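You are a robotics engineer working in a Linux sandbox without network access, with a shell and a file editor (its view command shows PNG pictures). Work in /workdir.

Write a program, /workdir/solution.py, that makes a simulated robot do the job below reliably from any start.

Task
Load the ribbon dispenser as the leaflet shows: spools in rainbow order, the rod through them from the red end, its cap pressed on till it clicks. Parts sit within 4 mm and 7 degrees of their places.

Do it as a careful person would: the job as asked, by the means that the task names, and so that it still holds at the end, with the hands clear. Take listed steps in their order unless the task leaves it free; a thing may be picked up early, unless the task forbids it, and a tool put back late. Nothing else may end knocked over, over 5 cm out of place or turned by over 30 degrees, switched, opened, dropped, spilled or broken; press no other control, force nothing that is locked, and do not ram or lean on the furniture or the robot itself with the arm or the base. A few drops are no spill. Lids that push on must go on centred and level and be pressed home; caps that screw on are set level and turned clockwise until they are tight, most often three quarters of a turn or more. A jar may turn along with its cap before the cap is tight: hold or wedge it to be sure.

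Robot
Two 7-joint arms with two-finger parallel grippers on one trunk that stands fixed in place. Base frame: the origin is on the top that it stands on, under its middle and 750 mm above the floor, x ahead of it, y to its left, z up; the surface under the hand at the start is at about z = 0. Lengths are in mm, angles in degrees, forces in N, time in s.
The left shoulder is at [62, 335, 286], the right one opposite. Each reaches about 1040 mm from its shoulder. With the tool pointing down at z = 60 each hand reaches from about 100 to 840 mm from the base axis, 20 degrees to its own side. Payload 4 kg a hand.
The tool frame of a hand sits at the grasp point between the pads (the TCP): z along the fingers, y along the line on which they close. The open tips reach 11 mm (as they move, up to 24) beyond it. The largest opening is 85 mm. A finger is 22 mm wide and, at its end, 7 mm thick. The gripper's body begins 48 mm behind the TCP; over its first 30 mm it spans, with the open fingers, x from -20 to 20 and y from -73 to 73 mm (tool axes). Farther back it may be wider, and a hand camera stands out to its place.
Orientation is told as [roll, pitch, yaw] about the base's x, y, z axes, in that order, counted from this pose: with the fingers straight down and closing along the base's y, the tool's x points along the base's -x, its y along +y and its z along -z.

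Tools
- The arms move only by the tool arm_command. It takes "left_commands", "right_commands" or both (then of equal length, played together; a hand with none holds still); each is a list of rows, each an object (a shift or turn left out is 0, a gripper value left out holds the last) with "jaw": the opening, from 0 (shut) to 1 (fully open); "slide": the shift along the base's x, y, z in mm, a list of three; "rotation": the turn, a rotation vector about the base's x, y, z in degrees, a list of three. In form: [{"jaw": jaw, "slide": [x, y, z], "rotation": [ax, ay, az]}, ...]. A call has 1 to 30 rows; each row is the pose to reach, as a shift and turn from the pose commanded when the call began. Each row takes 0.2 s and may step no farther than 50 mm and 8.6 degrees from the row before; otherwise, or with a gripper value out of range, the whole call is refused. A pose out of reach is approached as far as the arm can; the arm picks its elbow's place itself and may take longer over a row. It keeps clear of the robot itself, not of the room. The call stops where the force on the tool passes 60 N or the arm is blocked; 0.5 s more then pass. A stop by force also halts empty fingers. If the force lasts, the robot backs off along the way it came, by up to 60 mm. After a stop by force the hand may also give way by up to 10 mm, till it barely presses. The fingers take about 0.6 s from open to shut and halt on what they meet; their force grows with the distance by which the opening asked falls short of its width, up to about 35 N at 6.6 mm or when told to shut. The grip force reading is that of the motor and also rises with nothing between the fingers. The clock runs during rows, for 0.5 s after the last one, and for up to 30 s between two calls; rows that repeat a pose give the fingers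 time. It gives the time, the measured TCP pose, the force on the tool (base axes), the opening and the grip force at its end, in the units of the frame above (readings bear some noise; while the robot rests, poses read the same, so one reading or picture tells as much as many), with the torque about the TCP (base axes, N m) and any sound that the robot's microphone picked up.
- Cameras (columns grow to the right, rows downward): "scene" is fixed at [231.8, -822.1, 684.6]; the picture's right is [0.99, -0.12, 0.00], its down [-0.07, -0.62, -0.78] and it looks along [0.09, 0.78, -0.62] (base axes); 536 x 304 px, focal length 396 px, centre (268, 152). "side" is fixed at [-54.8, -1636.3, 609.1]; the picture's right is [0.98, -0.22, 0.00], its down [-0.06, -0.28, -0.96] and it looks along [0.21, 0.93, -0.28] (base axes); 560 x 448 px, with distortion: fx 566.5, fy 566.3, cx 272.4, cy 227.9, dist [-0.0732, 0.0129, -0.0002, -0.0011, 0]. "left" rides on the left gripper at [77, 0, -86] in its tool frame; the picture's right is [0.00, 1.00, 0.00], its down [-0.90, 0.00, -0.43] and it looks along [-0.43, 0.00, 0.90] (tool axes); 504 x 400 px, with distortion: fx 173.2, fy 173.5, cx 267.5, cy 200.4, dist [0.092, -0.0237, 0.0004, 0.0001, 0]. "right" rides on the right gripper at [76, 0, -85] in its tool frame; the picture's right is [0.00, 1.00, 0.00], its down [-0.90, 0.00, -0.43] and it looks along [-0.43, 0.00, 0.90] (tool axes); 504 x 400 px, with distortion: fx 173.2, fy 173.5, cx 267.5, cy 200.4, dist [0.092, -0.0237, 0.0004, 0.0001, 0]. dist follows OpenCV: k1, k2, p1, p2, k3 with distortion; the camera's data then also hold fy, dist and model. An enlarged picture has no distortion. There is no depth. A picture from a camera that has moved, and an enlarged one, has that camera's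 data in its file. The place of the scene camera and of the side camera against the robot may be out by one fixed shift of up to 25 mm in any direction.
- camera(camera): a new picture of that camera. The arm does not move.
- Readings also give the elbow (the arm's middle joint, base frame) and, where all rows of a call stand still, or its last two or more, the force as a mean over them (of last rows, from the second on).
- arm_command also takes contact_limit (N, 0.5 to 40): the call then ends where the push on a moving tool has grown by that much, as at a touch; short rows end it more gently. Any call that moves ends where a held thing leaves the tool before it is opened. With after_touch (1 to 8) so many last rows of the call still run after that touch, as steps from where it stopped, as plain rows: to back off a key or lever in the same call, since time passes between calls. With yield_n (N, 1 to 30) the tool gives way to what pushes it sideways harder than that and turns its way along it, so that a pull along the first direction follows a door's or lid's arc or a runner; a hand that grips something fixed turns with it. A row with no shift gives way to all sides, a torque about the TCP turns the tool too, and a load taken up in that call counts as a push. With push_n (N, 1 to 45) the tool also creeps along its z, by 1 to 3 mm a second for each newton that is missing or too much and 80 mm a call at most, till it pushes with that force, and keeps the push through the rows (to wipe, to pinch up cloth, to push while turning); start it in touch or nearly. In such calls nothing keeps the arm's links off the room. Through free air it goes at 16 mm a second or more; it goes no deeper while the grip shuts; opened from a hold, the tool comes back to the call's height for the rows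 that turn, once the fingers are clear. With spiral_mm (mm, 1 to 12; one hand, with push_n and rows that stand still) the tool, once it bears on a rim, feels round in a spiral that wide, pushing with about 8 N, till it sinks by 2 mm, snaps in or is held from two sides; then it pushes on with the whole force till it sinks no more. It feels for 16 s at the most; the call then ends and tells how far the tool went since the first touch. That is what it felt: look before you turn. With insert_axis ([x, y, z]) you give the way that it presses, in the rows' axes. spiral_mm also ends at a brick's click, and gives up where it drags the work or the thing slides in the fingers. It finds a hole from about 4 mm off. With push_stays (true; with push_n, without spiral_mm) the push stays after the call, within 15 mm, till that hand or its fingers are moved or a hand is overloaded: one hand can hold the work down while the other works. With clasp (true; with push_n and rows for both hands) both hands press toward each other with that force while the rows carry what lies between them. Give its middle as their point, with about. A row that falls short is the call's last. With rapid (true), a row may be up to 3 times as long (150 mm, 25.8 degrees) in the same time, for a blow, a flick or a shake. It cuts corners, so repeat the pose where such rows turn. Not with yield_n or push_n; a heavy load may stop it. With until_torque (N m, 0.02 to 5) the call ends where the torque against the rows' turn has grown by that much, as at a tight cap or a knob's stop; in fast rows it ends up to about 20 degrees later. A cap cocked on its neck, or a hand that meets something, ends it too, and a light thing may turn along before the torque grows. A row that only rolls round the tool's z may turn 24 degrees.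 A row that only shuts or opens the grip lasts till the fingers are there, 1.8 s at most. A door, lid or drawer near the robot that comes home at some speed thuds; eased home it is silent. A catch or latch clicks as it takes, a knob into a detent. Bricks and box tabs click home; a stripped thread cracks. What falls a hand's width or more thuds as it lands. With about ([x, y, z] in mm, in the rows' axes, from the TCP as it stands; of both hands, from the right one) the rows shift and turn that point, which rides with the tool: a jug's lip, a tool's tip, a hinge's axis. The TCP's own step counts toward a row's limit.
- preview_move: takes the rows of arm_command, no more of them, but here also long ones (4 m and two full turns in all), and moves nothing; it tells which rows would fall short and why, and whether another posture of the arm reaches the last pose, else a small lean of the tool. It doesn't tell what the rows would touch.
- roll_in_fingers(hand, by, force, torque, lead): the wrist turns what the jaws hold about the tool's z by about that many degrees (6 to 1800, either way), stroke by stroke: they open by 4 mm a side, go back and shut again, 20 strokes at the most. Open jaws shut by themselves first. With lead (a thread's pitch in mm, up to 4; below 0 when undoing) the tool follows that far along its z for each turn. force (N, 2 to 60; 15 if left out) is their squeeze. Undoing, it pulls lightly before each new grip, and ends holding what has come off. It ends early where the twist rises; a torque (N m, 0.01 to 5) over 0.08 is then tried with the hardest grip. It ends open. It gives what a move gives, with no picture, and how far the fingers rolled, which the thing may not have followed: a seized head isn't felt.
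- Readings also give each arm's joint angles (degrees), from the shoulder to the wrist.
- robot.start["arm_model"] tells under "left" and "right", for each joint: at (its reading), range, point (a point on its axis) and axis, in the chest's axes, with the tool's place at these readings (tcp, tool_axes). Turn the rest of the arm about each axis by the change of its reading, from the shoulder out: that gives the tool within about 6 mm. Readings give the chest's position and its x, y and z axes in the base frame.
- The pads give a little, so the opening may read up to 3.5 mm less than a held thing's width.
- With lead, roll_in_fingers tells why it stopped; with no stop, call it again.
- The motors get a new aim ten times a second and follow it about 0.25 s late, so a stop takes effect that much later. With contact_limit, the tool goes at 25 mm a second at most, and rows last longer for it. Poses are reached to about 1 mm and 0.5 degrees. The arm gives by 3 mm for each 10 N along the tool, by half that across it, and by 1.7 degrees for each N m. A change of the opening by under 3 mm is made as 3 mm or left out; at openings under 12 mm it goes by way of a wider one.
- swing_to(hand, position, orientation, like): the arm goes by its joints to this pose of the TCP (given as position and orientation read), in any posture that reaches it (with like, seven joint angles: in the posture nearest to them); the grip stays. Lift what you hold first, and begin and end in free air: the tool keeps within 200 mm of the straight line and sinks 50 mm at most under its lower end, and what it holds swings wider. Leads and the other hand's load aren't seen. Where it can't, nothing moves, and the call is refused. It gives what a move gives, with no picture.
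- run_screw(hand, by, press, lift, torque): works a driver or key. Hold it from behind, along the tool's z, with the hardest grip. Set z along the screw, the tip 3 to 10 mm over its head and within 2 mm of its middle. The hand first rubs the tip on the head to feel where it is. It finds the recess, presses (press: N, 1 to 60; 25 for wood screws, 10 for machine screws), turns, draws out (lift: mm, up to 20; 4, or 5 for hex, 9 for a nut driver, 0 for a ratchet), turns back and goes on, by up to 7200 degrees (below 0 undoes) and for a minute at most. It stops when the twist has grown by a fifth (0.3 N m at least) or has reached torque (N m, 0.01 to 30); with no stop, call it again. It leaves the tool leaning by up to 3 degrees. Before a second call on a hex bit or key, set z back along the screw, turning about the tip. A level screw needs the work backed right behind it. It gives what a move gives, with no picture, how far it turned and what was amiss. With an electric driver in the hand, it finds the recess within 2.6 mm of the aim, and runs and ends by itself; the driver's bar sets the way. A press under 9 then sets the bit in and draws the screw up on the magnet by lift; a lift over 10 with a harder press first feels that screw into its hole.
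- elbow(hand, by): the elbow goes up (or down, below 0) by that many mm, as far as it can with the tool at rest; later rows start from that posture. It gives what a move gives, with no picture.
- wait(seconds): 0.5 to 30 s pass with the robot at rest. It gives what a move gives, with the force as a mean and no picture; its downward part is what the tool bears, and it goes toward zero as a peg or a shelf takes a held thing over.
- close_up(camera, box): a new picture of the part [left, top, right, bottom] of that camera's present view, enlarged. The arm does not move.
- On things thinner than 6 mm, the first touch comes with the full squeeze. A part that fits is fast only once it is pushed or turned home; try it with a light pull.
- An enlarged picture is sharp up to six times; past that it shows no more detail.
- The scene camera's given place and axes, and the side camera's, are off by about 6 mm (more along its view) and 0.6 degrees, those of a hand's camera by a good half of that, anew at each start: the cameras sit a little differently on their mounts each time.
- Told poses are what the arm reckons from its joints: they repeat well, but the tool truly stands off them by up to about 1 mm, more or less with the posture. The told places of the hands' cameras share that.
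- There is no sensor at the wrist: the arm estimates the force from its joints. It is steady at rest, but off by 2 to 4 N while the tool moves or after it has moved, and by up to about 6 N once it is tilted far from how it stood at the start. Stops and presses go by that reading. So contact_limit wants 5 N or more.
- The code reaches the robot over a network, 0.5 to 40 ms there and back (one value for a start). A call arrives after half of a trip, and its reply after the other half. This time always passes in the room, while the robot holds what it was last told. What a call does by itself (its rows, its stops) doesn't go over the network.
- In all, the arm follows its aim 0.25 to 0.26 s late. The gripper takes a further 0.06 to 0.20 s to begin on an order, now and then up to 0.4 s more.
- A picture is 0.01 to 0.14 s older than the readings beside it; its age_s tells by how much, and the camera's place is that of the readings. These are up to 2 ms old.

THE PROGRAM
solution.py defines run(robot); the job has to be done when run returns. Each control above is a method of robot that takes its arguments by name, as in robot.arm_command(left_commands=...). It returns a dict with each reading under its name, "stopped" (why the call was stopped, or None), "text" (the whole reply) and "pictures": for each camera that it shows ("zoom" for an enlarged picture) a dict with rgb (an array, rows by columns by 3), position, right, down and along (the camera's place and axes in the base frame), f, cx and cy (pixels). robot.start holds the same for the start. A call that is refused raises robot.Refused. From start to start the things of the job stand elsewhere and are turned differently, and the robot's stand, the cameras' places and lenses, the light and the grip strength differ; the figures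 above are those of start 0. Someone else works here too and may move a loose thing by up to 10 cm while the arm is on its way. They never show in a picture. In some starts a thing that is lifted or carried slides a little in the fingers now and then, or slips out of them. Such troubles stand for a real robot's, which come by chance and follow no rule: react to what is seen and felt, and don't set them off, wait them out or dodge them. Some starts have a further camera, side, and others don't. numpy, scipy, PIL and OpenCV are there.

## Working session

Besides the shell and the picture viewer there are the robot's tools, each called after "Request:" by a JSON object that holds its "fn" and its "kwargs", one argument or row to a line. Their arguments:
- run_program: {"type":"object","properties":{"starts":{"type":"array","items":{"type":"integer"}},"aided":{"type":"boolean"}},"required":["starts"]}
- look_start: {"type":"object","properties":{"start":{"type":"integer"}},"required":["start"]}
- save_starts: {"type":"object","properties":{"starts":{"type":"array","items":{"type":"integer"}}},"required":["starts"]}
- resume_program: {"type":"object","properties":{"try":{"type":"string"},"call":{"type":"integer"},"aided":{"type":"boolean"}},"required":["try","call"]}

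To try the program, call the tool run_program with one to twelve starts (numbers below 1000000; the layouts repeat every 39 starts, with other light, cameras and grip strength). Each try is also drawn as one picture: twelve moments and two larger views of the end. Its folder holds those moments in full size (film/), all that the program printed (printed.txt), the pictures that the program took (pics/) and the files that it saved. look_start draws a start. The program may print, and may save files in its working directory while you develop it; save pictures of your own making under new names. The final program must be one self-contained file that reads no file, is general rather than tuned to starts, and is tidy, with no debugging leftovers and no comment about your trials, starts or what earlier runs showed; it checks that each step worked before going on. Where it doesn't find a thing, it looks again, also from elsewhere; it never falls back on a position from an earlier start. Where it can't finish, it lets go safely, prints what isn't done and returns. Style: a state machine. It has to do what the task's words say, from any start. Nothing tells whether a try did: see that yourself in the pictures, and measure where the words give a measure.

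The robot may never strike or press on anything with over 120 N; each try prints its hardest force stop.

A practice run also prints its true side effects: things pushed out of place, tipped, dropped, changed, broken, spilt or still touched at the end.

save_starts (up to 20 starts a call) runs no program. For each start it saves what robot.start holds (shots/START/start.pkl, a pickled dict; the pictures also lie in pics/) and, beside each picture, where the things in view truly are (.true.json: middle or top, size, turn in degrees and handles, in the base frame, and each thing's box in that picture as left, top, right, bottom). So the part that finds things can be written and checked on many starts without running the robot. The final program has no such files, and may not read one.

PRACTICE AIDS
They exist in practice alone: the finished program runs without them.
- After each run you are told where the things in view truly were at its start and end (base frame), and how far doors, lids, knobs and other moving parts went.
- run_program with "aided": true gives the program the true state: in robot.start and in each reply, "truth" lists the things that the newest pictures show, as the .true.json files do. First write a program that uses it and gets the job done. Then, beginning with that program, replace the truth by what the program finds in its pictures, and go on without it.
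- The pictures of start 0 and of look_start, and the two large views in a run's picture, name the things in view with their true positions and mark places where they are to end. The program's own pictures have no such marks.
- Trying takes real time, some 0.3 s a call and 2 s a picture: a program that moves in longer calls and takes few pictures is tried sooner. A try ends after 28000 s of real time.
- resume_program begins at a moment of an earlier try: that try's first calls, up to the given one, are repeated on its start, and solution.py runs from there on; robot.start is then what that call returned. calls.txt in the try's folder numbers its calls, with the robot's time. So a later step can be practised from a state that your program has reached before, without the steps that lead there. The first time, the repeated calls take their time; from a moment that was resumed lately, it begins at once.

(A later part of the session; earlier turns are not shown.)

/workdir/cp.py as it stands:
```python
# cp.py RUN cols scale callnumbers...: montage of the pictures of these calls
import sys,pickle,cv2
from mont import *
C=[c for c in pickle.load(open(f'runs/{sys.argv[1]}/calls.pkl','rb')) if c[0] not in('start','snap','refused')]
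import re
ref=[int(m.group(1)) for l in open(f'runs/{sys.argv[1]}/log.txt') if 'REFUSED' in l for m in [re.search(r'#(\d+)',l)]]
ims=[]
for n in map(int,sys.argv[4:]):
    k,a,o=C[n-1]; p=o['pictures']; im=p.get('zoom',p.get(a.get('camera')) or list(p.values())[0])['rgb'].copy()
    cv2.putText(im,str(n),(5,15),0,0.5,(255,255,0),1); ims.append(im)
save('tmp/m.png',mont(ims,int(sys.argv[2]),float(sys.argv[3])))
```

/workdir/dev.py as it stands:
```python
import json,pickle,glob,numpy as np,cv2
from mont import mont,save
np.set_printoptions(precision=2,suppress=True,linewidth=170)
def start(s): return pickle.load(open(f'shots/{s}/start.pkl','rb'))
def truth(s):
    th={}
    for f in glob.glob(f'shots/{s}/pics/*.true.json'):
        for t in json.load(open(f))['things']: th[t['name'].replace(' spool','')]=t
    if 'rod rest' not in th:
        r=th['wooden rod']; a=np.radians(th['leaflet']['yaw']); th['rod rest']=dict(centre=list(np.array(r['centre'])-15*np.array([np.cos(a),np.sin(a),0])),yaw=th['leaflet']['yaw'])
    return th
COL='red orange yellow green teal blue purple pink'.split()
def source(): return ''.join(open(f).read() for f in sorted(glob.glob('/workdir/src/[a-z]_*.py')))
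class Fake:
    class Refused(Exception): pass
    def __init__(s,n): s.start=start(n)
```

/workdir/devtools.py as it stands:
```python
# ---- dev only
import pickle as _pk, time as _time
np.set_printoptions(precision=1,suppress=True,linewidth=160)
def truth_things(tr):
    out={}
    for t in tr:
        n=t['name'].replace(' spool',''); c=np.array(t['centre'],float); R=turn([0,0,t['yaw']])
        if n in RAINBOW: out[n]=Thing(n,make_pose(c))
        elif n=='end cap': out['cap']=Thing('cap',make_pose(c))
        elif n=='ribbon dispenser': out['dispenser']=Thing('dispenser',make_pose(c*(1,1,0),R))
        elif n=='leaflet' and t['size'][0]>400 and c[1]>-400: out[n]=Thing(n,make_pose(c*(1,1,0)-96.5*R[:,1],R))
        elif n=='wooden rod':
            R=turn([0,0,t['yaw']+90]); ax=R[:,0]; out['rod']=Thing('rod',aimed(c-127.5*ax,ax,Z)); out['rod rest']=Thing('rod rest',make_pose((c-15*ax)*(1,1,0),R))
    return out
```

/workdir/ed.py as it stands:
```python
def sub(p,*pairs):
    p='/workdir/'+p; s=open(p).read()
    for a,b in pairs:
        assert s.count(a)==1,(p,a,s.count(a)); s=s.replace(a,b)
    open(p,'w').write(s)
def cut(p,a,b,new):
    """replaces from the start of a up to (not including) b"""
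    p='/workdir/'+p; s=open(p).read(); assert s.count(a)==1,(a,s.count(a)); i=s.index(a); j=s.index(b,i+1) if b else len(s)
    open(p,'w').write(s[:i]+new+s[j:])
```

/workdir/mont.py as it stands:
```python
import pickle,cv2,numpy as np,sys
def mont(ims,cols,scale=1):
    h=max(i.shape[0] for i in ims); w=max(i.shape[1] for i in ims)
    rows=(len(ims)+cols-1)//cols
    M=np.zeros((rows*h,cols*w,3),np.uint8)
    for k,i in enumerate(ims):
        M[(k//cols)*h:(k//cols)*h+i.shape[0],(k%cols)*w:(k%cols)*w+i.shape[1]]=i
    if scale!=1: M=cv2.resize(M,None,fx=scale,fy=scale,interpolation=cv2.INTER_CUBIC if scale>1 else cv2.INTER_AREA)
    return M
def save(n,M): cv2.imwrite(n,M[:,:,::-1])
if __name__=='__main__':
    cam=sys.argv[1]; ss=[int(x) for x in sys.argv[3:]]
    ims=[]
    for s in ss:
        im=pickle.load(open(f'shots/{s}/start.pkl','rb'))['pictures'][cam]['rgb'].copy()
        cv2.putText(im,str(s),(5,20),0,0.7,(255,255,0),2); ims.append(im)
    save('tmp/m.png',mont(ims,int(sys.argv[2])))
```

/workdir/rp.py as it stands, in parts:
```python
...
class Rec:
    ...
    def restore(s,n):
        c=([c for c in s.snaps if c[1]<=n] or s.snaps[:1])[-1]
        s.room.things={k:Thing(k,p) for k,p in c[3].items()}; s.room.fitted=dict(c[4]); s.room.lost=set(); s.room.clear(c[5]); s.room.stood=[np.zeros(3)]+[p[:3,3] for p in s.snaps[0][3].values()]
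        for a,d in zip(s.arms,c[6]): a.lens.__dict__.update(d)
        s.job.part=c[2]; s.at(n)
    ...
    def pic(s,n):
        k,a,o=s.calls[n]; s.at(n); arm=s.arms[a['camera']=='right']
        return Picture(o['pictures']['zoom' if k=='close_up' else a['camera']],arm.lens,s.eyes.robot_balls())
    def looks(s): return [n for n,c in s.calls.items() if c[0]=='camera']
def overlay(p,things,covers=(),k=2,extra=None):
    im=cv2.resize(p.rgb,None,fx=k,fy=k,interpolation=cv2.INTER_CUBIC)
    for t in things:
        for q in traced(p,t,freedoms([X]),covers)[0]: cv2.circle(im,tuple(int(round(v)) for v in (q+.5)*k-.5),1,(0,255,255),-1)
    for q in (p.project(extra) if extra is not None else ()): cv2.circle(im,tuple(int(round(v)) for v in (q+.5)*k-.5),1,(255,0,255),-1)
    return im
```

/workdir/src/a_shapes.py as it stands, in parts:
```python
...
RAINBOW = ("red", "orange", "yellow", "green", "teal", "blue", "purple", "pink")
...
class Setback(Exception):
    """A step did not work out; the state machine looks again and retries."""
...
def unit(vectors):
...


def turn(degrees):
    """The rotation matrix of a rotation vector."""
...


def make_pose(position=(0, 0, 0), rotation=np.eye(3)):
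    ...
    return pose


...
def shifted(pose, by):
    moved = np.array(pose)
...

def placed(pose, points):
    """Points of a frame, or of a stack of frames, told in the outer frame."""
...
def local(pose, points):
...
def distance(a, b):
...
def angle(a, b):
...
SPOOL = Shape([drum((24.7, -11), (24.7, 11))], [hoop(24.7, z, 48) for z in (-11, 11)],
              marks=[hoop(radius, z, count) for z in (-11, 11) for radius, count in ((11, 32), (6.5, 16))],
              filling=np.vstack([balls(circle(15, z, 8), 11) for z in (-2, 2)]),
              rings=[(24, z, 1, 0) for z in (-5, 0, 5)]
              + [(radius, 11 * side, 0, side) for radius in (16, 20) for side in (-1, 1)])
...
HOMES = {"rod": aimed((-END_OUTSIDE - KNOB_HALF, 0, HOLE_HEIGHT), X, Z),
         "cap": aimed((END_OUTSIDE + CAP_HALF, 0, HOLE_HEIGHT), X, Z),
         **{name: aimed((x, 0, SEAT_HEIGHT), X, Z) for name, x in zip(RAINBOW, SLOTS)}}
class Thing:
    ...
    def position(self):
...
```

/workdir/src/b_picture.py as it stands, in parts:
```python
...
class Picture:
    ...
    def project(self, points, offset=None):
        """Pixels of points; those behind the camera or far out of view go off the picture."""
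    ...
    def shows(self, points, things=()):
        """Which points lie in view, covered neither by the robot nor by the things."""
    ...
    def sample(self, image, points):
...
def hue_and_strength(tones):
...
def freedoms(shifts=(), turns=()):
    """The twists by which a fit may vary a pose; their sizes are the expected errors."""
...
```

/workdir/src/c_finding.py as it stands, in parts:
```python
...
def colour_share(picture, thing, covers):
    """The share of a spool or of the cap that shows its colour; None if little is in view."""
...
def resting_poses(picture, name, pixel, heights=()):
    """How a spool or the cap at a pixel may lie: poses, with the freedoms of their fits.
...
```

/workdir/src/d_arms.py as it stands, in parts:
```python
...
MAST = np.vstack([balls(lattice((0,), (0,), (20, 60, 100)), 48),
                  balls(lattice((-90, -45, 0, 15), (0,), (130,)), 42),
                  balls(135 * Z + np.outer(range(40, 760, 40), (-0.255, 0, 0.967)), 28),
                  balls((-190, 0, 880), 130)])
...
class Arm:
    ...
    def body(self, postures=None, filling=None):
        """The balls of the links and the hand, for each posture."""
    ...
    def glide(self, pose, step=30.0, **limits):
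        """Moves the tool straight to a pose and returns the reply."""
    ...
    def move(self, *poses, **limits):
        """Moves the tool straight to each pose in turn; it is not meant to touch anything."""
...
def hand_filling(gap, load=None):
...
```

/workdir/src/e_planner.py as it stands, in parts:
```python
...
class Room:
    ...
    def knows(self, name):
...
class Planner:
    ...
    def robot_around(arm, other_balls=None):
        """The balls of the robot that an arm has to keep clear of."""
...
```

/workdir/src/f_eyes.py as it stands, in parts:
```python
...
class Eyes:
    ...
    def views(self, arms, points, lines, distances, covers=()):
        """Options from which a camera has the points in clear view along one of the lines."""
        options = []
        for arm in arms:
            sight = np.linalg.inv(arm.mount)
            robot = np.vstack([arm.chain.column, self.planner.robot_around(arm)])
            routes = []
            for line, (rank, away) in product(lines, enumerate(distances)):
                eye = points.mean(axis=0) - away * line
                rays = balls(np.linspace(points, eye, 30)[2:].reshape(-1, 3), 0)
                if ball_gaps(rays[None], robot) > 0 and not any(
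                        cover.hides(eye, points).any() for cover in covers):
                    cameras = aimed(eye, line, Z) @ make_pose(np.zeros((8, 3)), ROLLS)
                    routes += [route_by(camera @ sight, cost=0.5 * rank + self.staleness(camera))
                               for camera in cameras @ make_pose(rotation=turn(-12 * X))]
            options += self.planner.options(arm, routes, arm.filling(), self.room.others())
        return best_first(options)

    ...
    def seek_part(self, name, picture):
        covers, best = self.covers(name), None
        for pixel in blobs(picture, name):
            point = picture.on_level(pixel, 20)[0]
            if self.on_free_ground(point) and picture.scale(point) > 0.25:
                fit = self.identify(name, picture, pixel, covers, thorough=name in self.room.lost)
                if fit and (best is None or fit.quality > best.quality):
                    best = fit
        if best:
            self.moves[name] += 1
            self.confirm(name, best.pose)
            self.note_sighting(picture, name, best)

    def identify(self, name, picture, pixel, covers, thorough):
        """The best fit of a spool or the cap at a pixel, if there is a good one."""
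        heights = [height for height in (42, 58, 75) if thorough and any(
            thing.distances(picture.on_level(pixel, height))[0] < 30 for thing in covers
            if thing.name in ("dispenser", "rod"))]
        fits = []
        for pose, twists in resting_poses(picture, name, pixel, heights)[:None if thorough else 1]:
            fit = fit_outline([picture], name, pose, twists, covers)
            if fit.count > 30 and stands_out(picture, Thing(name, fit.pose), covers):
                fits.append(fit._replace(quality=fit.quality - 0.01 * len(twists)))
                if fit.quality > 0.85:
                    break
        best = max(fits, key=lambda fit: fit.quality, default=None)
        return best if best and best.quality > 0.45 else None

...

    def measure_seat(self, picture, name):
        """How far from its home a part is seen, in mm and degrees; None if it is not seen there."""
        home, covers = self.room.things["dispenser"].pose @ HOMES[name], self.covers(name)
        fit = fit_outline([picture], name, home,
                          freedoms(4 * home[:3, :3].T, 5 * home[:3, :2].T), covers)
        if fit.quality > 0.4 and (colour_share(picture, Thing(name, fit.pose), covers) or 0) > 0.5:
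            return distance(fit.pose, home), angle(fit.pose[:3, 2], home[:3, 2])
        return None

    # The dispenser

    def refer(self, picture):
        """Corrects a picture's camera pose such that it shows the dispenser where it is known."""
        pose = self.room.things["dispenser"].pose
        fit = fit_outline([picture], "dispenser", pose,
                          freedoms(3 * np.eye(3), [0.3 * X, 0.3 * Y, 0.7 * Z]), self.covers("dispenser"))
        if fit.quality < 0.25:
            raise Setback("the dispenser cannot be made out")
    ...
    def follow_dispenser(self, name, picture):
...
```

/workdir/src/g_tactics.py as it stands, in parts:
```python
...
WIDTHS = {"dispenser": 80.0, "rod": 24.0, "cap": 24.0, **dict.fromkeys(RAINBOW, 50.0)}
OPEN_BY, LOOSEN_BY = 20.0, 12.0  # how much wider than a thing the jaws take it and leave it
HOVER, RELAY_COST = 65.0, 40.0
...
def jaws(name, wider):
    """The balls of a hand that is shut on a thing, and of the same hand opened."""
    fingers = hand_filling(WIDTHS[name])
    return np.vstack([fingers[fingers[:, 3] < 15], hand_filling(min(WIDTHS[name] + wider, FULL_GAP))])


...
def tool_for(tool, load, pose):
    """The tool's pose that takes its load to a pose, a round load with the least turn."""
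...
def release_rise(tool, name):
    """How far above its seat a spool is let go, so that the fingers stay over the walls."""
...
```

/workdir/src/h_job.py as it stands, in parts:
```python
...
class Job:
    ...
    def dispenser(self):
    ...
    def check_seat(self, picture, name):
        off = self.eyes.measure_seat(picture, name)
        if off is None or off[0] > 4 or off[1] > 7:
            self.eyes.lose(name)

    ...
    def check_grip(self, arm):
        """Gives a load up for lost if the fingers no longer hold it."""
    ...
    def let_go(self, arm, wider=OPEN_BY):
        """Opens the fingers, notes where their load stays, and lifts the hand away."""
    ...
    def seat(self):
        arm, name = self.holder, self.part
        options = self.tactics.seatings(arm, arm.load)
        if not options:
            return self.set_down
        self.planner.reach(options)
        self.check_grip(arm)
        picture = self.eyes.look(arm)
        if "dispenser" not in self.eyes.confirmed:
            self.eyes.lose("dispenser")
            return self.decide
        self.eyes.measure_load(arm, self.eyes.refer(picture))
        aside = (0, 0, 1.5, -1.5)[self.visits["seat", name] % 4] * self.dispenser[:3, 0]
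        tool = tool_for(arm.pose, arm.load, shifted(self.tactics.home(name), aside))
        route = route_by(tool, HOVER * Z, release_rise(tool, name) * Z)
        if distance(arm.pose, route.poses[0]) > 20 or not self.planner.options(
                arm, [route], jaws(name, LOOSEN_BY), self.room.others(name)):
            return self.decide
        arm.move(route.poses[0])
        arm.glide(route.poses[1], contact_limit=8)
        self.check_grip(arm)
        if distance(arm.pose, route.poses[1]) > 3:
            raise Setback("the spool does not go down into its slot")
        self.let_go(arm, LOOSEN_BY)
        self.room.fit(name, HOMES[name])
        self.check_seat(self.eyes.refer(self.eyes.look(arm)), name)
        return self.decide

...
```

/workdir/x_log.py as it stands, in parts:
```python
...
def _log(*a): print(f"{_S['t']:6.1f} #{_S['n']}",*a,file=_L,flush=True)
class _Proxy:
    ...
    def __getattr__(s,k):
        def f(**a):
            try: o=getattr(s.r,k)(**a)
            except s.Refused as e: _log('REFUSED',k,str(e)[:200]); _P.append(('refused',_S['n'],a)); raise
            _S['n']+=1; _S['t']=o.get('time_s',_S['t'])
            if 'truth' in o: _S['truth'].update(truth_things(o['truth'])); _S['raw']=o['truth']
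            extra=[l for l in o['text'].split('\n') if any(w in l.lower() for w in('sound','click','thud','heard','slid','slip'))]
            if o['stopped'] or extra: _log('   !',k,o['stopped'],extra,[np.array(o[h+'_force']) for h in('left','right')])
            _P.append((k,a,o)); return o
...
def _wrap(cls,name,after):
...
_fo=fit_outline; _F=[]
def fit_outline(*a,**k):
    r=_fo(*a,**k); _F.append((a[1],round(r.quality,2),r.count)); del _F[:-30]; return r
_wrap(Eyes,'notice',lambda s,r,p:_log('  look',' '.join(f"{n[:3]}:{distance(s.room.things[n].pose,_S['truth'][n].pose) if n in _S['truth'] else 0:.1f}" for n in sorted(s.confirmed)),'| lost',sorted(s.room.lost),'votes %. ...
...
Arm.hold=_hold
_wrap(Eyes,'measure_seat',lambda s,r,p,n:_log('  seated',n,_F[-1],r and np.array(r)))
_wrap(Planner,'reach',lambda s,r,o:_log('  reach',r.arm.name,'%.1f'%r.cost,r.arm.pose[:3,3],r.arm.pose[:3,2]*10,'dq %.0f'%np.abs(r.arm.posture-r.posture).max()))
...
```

```bash
cd /workdir && python - <<'E'
from ed import *
sub('src/f_eyes.py',('''            robot = np.vstack([arm.chain.column, self.planner.robot_around(arm)])
''','''            robot = np.vstack([MAST, arm.chain.column, arm.other.chain.column])
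            if arm.other.claim is not None:
                robot = np.vstack([robot, arm.other.body(filling=hand_filling(arm.other.gap))[0]])
'''),
('''        covers, best = self.covers(name), None
        for pixel''','''        covers, best = self.covers(name), None
        if name in self.room.lost and self.room.knows("dispenser") and self.at_home(picture, name):
            self.room.fit(name, HOMES[name])
            return
        for pixel'''),
('''        fits = []
        for pose, twists in resting_poses(picture, name, pixel, heights)[:None if thorough else 1]:
''','''        poses, fits = resting_poses(picture, name, pixel, heights)[:None if thorough else 1], []
        if heights and name in RAINBOW and "dispenser" in self.room.things:
            slots = self.room.things["dispenser"].pose @ np.array([HOMES[spool] for spool in RAINBOW])
            slot = slots[np.linalg.norm(picture.project(slots[:, :3, 3]) - pixel, axis=1).argmin()]
            poses.insert(0, (slot, freedoms([3 * slot[:3, 2]])))
        for pose, twists in poses:
'''))
cut('src/f_eyes.py','    def measure_seat(','    # The dispenser','''    def at_home(self, picture, name):
        """Whether a picture shows a spool down in its slot, or the cap at the end of the rod."""
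        home, covers = self.room.things["dispenser"].pose @ HOMES[name], self.covers(name)
        fit = fit_outline([picture], name, home,
                          freedoms([4 * home[:3, 2], 2 * home[:3, 1], 3 * Z], 4 * home[:3, :2].T), covers)
        return (fit.quality > 0.5 and (colour_share(picture, Thing(name, fit.pose), covers) or 0) > 0.6
                and distance(fit.pose, home) < 6 and angle(fit.pose[:3, 2], home[:3, 2]) < 11)

''')
sub('src/h_job.py',('''        off = self.eyes.measure_seat(picture, name)
        if off is None or off[0] > 4 or off[1] > 7:
''','''        if not self.eyes.at_home(picture, name):
'''))
cut('src/h_job.py','        aside = (0, 0, 1.5','        self.let_go(arm, LOOSEN_BY)','''        tool = tool_for(arm.pose, arm.load, self.tactics.home(name))
        if distance(arm.pose, shifted(tool, HOVER * Z)) > 20 or angle(arm.pose[:3, 2], tool[:3, 2]) > 10:
            return self.decide
        down, height = shifted(tool, release_rise(tool, name) * Z), arm.pose[2, 3]
        for aside in (0, 2.5, -2.5, 4.5, -4.5):
            goal = shifted(down, aside * self.dispenser[:3, 0])
            arm.move(shifted(goal, (height - goal[2, 3]) * Z))
            arm.glide(goal, contact_limit=8)
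            self.check_grip(arm)
            if distance(arm.pose, goal) < 3:
                break
            height = arm.pose[2, 3] + 8
        else:
            raise Setback("the spool does not go down into its slot")
''')
sub('src/g_tactics.py',("    fingers = hand_filling(WIDTHS[name])\n","    fingers = hand_filling(WIDTHS[name] + 3)\n"))
sub('x_log.py',("_wrap(Eyes,'measure_seat',lambda s,r,p,n:_log('  seated',n,_F[-1],r and np.array(r)))","_wrap(Eyes,'at_home',lambda s,r,p,n:_log('  home?',n,r,_F[-1],local(s.room.things['dispenser'].pose,_S['fit'].pose[:3,3])-HOMES[n][:3,3]))"),
("r=_fo(*a,**k); _F.append","r=_fo(*a,**k); _S['fit']=r; _F.append"),
("_log('   !',k,o['stopped'],extra,","_log('   !',k,(o['stopped'] or '')[:70],[e[:150] for e in extra],"))
E
./build.sh devtools.py x_log.py
```

```text
2237 solution.py
```

Request:
{"fn": "run_program", "kwargs": {
  "starts": [0,23],
  "aided": true
}}

```text
start 0: the program ran to its end; ended at 411 s after 274 calls; force stops 0; side effects: none; picture: runs/011_start0/film.png
truly, at the start (base frame, mm): ribbon dispenser middle [332.0, -74.0, 29.0], turned -78.0 degrees; red spool middle [180.0, -294.0, 11.0], turned 172.0 degrees; orange spool middle [266.0, 184.0, 11.0], turned -171.0 degrees; yellow spool middle [156.0, -207.0, 11.0], turned 126.0 degrees; green spool middle [128.0, 25.0, 11.0], turned 19.0 degrees; teal spool middle [414.0, 193.0, 11.0], turned 48.0 degrees; blue spool middle [358.0, -367.0, 11.0], turned 161.0 degrees; purple spool middle [287.0, 341.0, 11.0], turned -46.0 degrees; pink spool middle [439.0, -328.0, 11.0], turned 64.0 degrees; wooden rod middle [445.0, -50.0, 28.0], turned -168.0 degrees; end cap middle [446.0, -232.0, 13.0], turned 15.0 degrees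; leaflet middle [639.0, -9.0, 133.0], turned -78.0 degrees; rod rest middle [442.0, -35.0, 15.0], turned -78.0 degrees; flameless candle middle [501.0, -709.0, 32.0], turned -79.0 degrees
truly, at the end (base frame, mm): ribbon dispenser middle [332.0, -74.0, 29.0], turned -78.0 degrees; red spool middle [312.0, 21.0, 40.0], turned -168.0 degrees; orange spool middle [318.0, -6.0, 40.0], turned -168.0 degrees; yellow spool middle [323.0, -33.0, 40.0], turned -168.0 degrees; green spool middle [329.0, -60.0, 39.0], turned -168.0 degrees; teal spool middle [317.0, 131.0, 11.0], turned 32.0 degrees; blue spool middle [340.0, -113.0, 39.0], turned 12.0 degrees; purple spool middle [346.0, -141.0, 39.0], turned -168.0 degrees; pink spool middle [352.0, -169.0, 40.0], turned 12.0 degrees; wooden rod middle [445.0, -50.0, 28.0], turned -168.0 degrees; end cap middle [446.0, -232.0, 13.0], turned 15.0 degrees; rod rest middle [442.0, -35.0, 15.0], turned -78.0 degrees; leaflet middle [639.0, -9.0, 133.0], turned -78.0 degrees
seat (blue): the spool does not go down into its slot
seat (blue): the spool does not go down into its slot
seat (blue): the spool does not go down into its slot
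seat (blue): the spool does not go down into its slot
seat (blue): the spool does not go down into its slot
seat (blue): the spool does not go down into its slot
seat (blue): the spool does not go down into its slot
Not done: blue, rod, cap
t=411 calls=270 wall=341

start 23: the program ran to its end; ended at 562 s after 286 calls; force stops 0; side effects: none; picture: runs/011_start23/film.png
truly, at the start (base frame, mm): ribbon dispenser middle [284.0, 3.0, 29.0], turned -90.0 degrees; red spool middle [486.0, -294.0, 11.0], turned -83.0 degrees; orange spool middle [465.0, 269.0, 11.0], turned 63.0 degrees; yellow spool middle [195.0, -350.0, 11.0], turned -97.0 degrees; green spool middle [290.0, 378.0, 11.0], turned 154.0 degrees; teal spool middle [322.0, 264.0, 11.0], turned 124.0 degrees; blue spool middle [358.0, -294.0, 11.0], turned -31.0 degrees; purple spool middle [157.0, 153.0, 11.0], turned 113.0 degrees; pink spool middle [308.0, -215.0, 11.0], turned -80.0 degrees; wooden rod middle [399.0, 3.0, 28.0], turned 180.0 degrees; end cap middle [238.0, -244.0, 13.0], turned -57.0 degrees; leaflet middle [597.0, 2.0, 133.0], turned -90.0 degrees; rod rest middle [399.0, 18.0, 15.0], turned -90.0 degrees
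truly, at the end (base frame, mm): ribbon dispenser middle [284.0, 3.0, 29.0], turned -90.0 degrees; red spool middle [285.0, 100.0, 39.0], turned 180.0 degrees; orange spool middle [284.0, 72.0, 39.0], turned 0.0 degrees; yellow spool middle [284.0, 45.0, 39.0], turned 0.0 degrees; green spool middle [284.0, 16.0, 39.0], turned 0.0 degrees; teal spool middle [284.0, -12.0, 39.0], turned 180.0 degrees; blue spool middle [284.0, -39.0, 39.0], turned 0.0 degrees; purple spool middle [284.0, -67.0, 40.0], turned 0.0 degrees; pink spool middle [283.0, -94.0, 40.0], turned 180.0 degrees; wooden rod middle [284.0, 8.0, 39.0], turned 179.0 degrees; end cap middle [445.0, 1.0, 13.0], turned -120.0 degrees; rod rest middle [397.0, 17.0, 15.0], turned -91.0 degrees; leaflet middle [597.0, 2.0, 133.0], turned -90.0 degrees; burner cap middle [52.0, 782.0, 185.0], turned -79.0 degrees
fetch (rod): no arm has a free way there
fetch (rod): no arm has a free way there
fetch (rod): no arm has a free way there
fetch (rod): no arm has a free way there
fetch (rod): no arm has a free way there
fetch (rod): no arm has a free way there
fetch (rod): no arm has a free way there
Not done: rod, cap
t=562 calls=282 wall=538
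```

```bash
cd /workdir && sed -n '/STATE inspect/,$p' runs/011_start0/log.txt | cut -c1-170 | head -24; echo; sed -n '/STATE fetch rod/,$p' runs/011_start23/log.txt | cut -c1-190 | head -64
```

```text
 291.1 #165 STATE inspect rod
 293.9 #166   reach right 1.8 [340.5 -66.9 189.8] [-2.  -2.  -9.6] dq 1
 293.9 #167   look cap:2.4 dis:2.2 | lost [] votes 2.0 leaf
 293.9 #167   refer ('dispenser', 0.86, 333) [-0.3  0.1 -0.7]
 293.9 #167   home? red True ('red', 0.6, 54) [-0.4  0.5  0.7]
 293.9 #167   home? orange True ('orange', 0.57, 53) [0.5 0.3 0.4]
 293.9 #167   home? yellow True ('yellow', 0.7, 53) [-0.3  0.6 -0.9]
 293.9 #167   home? green True ('green', 0.74, 53) [-0.3  0.6 -0.1]
 293.9 #167   home? teal True ('teal', 0.77, 51) [0.9 0.8 0.6]
 293.9 #167   home? blue False ('blue', 0.78, 58) [ 0.3  0.6 -0. ]
 293.9 #167   LOSE blue [('green', 0.74, 53), ('teal', 0.77, 51), ('blue', 0.78, 58)]
 293.9 #167   home? purple False ('purple', 0.51, 95) [0.4 0.4 0.4]
 293.9 #167   LOSE purple [('teal', 0.77, 51), ('blue', 0.78, 58), ('purple', 0.51, 95)]
 293.9 #167   home? pink True ('pink', 0.52, 95) [ 0.9 -0.4  0.5]
 293.9 #167 STATE search blue
 297.4 #168   reach right 0.7 [ 400.3 -170.9  217. ] [-3.2  3.2 -8.9] dq 1
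 297.4 #169   home? blue False ('blue', 0.48, 94) [-0.4 -0.1  0.1]
 297.4 #169   home? purple True ('purple', 0.76, 50) [-0.6 -0.1  0.6]
 297.4 #169   look blu:28.3 cap:1.6 dis:1.7 rod:0.7 | lost [] votes 2.0 leaf
 297.4 #169 STATE fetch blue
 300.6 #170   reach right 20.1 [335.3 -97.  121. ] [-1.   4.9 -8.6] dq 1
 301.8 #172   look blu:28.5 dis:1.4 rod:0.9 | lost [] votes 2.0 leaf
 306.9 #175   grip 49.2
 308.2 #176 STATE seat blue

 324.7 #171 STATE fetch rod
 328.6 #172   reach left 6.6 [420.2 144.4 106.4] [-2.2 -5.  -8.3] dq 0
 329.7 #174   look dis:4.0 rod:2.2 | lost [] votes 3.2 leaf
 334.6 #177   grip 24.0
 335.9 #178 STATE aim rod
 339.5 #180   reach left 5.0 [292.4 422.2  98.4] [-4.3 -5.  -7.5] dq 2
 345.1 #182   reach right -5.7 [334.8  82.2 118. ] [-6.8  6.6 -3.3] dq 0
 345.1 #183   look  | lost [] votes 3.2 leaf
 345.1 #183 STATE aim rod
 349.4 #185   reach left 5.0 [292.8 421.6  98.3] [-4.4 -5.  -7.5] dq 2
 356.4 #187   reach right -5.5 [234.6 175.6 186.5] [ 6.6 -0.  -7.5] dq 1
 356.4 #188   look dis:1.8 | lost [] votes 4.2 leaf
 363.8 #191   reach right -6.0 [364.1 114.4 229.6] [-3.9  3.4 -8.6] dq 2
 363.8 #192   look dis:0.8 | lost [] votes 4.2 leaf
 363.8 #193   refer ('dispenser', 0.88, 180) [-1.8  0.6 -1. ]
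 363.8 #193   refer ('dispenser', 0.92, 201) [-0.   0.5 -0.6]
 363.8 #193   hold [('dispenser', 0.92, 201), ('rod', 0.91, 133)] [ 1.  -0.5  0.1] 0.2
 366.0 #195 STATE thread rod
 368.9 #197   look dis:0.9 | lost [] votes 4.2 leaf
 371.6 #198   glide off [ 0.2  0.9 -1. ] [ 0.1 -0.1 -0.1]
 371.6 #199   look dis:0.9 | lost [] votes 4.2 leaf
 375.0 #201   look dis:0.9 | lost [] votes 4.2 leaf
 378.4 #203   look dis:0.8 | lost [] votes 4.2 leaf
 381.3 #205   look dis:0.5 | lost [] votes 4.2 leaf
 382.8 #207   look dis:0.5 | lost [] votes 4.2 leaf
 386.4 #210 STATE fetch cap
 392.8 #212   reach right 9.3 [ 244.6 -246.5   94.5] [-6.8  1.8 -7.1] dq 2
 393.9 #214   look cap:1.0 dis:0.6 | lost [] votes 4.2 leaf
 398.5 #217   grip 23.6
 399.9 #218 STATE brace cap
 403.0 #219   reach left 8.6 [305.5 149.  117.7] [-2.3 -5.  -8.4] dq 0
 403.9 #221   look dis:3.5 | lost [] votes 4.2 leaf
 403.9 #221   LOSE rod [('dispenser', 0.47, 229), ('dispenser', 0.38, 217), ('dispenser', 0.29, 216)]
 403.9 #221 STATE search rod
 409.8 #223   reach right 0.7 [335.3  63.4 216.2] [-2.3  3.3 -9.1] dq 1
 409.8 #224   look dis:0.3 | lost ['rod'] votes 4.2 leaf
 409.8 #224 STATE search rod
 417.8 #226   reach left 0.7 [425.2  79.5 228.1] [-0.1  2.4 -9.7] dq 2
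 417.8 #227   look dis:1.1 | lost ['rod'] votes 4.6 leaf
 417.8 #227 STATE search rod
 422.1 #228   reach right 1.0 [ 363.  -117.9  156.4] [-4.2  6.5 -6.4] dq 1
 422.1 #229   look dis:0.9 | lost ['rod'] votes 5.0 leaf
 422.1 #229 STATE search rod
 426.9 #230   reach left 1.5 [357.7 351.3 205.2] [-5.   1.7 -8.5] dq 1
 426.9 #231   look  | lost ['rod'] votes 5.0 leaf
 426.9 #231 STATE search rod
 433.5 #232   reach left 1.4 [135.4   8.1 205.8] [-4.7  2.4 -8.5] dq 0
 433.5 #233   look dis:2.2 | lost ['rod'] votes 6.0 leaf
 433.5 #233 STATE search rod
 441.0 #235   reach left 1.8 [377.2 -32.1 206.1] [-5.  -1.7 -8.5] dq 0
 441.0 #236   look dis:2.0 | lost ['rod'] votes 6.4 leaf
 441.0 #236 STATE search rod
 452.1 #239   reach right 1.1 [493.3 182.  206.4] [ 5.   1.7 -8.5] dq 1
 452.1 #240   look  | lost ['rod'] votes 6.4 leaf
 452.1 #240 STATE search rod
 461.2 #242   reach right 1.3 [218.6 347.3 156.4] [-6.5  4.1 -6.4] dq 2
 461.2 #243   look  | lost ['rod'] votes 6.4 leaf
 461.2 #243 STATE search rod
 467.7 #245   reach right 1.5 [ 237.9 -106.6  156.7] [-6.5 -4.1 -6.4] dq 3
 467.7 #246   look  | lost ['rod'] votes 6.4 leaf
 467.7 #246 STATE search rod
 471.8 #247   reach left 1.7 [486.8 469.1 234.4] [-1.1  0.  -9.9] dq 1
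 471.8 #248   look  | lost ['rod'] votes 6.4 leaf
 471.8 #248 STATE search rod
```

```bash
cd /workdir && cat > a8.py <<'E'
from rp import *
R=Rec('011_start0'); ims=[]
for n in (167,169):
    R.restore(166); p=R.pic(n); [R.room.fit(k,HOMES[k]) for k in RAINBOW]; R.eyes.follow_dispenser('dispenser',p)
    print(n,p.lens.cast,p.lens.table_brightness)
    for name in RAINBOW:
        th=R.room.things[name]; cov=R.eyes.covers(name); pts=placed(th.pose,SPOOL.paint); f=(unit(p.eye-pts)*(SPOOL.facing@th.pose[:3,:3].T)).sum(1); pts=pts[f>.3]; seen=p.shows(pts,cov); t=p.sample(p.tones,pts[seen]); h,s=hue_and_strength(t)
        print(name,len(pts),seen.sum(),colour_share(p,th,cov),np.percentile(h,[10,50,90]),np.percentile(s,[10,50,90]))
    c=p.project(R.room.things['dispenser'].position[None]+30*Z)[0]; x,y=(c*3).astype(int); ims.append(overlay(p,[],(),3)[max(y-330,0):y+330,max(x-350,0):x+350])
save('tmp/m.png',mont(ims,2))
E
python a8.py
```

```text
167 [ 0. -0.] 4.9115896
red 18 18 1.0 [-22.6  -6.9  -3.5] [0.9 1.2 1.3]
orange 18 18 1.0 [-57.8 -56.2 -47.2] [0.8 1.1 1.3]
yellow 18 18 1.0 [-81.3 -80.4 -74.1] [0.7 1.1 1.4]
green 18 18 1.0 [-132.7 -128.1 -100.9] [0.7 0.8 1. ]
teal 15 15 1.0 [-178.4 -176.9 -175. ] [0.7 1.  1.2]
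blue 47 31 0.4838709677419355 [-173.6  115.5  174.4] [0.5 0.7 1. ]
purple 47 27 0.7407407407407407 [49.1 51.6 90.6] [0.6 0.8 0.9]
pink 47 22 1.0 [ 7.3 17.8 41.1] [0.2 0.4 0.7]
169 [ 0. -0.] 4.9115896
red 47 15 0.9333333333333333 [-17.7  -7.5  -3.8] [0.8 1.1 1.2]
orange 47 18 0.8333333333333334 [-76.5 -56.6 -54.4] [0.9 1.1 1.3]
yellow 47 20 0.8 [-106.6  -81.   -79.6] [1.  1.1 1.3]
green 47 20 0.75 [-165.5 -129.  -120.8] [0.9 1.  1.1]
teal 47 21 0.8571428571428571 [-178.  -175.7  156. ] [0.7 1.  1.2]
blue 47 25 0.6 [ 54.1 106.3 115.9] [0.6 0.7 0.8]
purple 50 29 0.8275862068965517 [23.5 46.2 50.7] [0.6 0.8 0.9]
pink 50 26 0.8461538461538461 [-29.3   4.4  10.5] [0.4 0.5 0.5]
```

View /workdir/tmp/m.png

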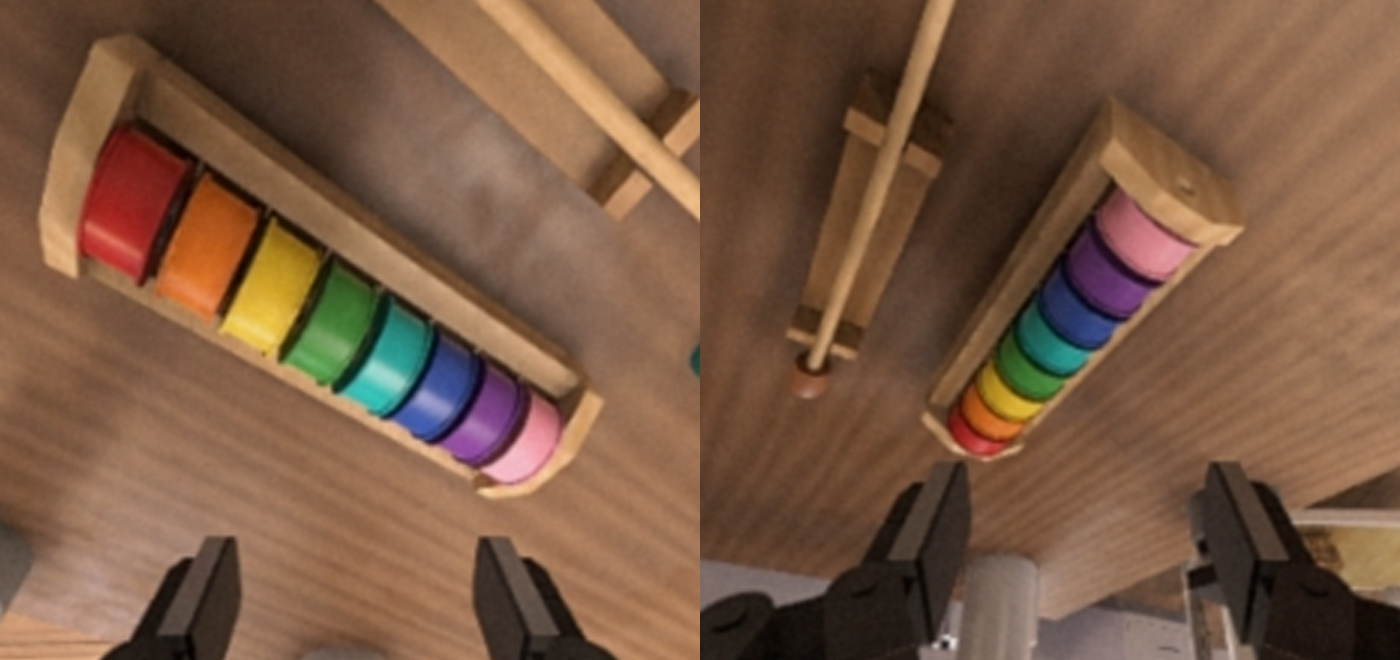

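```bash
cd /workdir && cat > a9.py <<'E'
from rp import *
for run in sys.argv[1:]:
    R=Rec(run); obs=[[],[]]; R.restore(10**6); fin=[a.lens.offset.copy() for a in R.arms]
    for n in R.looks():
        T=truth_things(R.calls[n][2]['truth']); raw={t['name'].replace(' spool',''):t for t in R.calls[n][2]['truth']}; p=R.pic(n); c=int(R.calls[n][1]['camera']=='right')
        for name in RAINBOW:
            if name in T and raw[name]['tilt']==0 and T[name].position[2]<13:
                off=p.eye-T[name].position
                if off[2]>0.45*np.linalg.norm(off) and p.shows(placed(T[name].pose,SPOOL.corners)).all():
                    f=fit_outline([p],name,T[name].pose,freedoms([6*X,6*Y]))
                    if f.quality>0.6: obs[c].append((p.told,unit(local(p.pose(),f.pose[:3,3]+11*Z)),T[name].position+11*Z))
    for c in (0,1):
        told,rays,tops=map(np.array,zip(*obs[c]))
        def res(v):
            P=told@make_pose(v[:3],turn(v[3:])); e=P[:,:3,3]; l=(P[:,:3,:3]@rays[...,None])[...,0]
            return (e+l*(22-e[:,2:])/l[:,2:]-tops)[:,:2].ravel()
        v=least_squares(res,np.zeros(6),loss='soft_l1').x
        np.set_printoptions(precision=2); print(run,c,len(told),'best',v,'rms %.2f'%res(v).std(),'| mine',fin[c],'rms %.2f'%np.sqrt((res(fin[c])**2).mean()),'| none %.2f'%res(np.zeros(6)).std())
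E
python a9.py 011_start0 011_start23; grep END runs/011_start23/log.txt
```

```text
011_start0 0 12 best [ 0.61  3.46  6.94  0.14 -0.11 -0.23] rms 0.80 | mine [ 0.17  1.5   5.69 -0.22  0.05 -0.19] rms 1.45 | none 2.93
011_start0 1 28 best [ 0.26  2.11 -7.76 -0.07 -0.15  0.12] rms 0.94 | mine [-0.95  1.86 -8.39 -0.14 -0.1   0.1 ] rms 1.24 | none 4.18
011_start23 0 27 best [-0.08 -2.51  3.19  0.07 -0.21  0.06] rms 0.74 | mine [-0.16 -2.26  3.18  0.08 -0.09  0.16] rms 1.13 | none 3.98
011_start23 1 16 best [ 0.73 -0.67 -2.8  -0.34 -0.13  0.18] rms 0.82 | mine [-0.52  0.47 -3.01 -0.14 -0.03  0.05] rms 1.37 | none 1.81
 561.6 #282 END wall 538 [array([-0.2, -2.3,  3.2,  0.1, -0.1,  0.2]), array([-0.5,  0.5, -3. , -0.1, -0. ,  0.1])]
```

```bash
cd /workdir && python cp.py 011_start23 3 1 183 188 192 193 207 221
```

```text
(no output)
```

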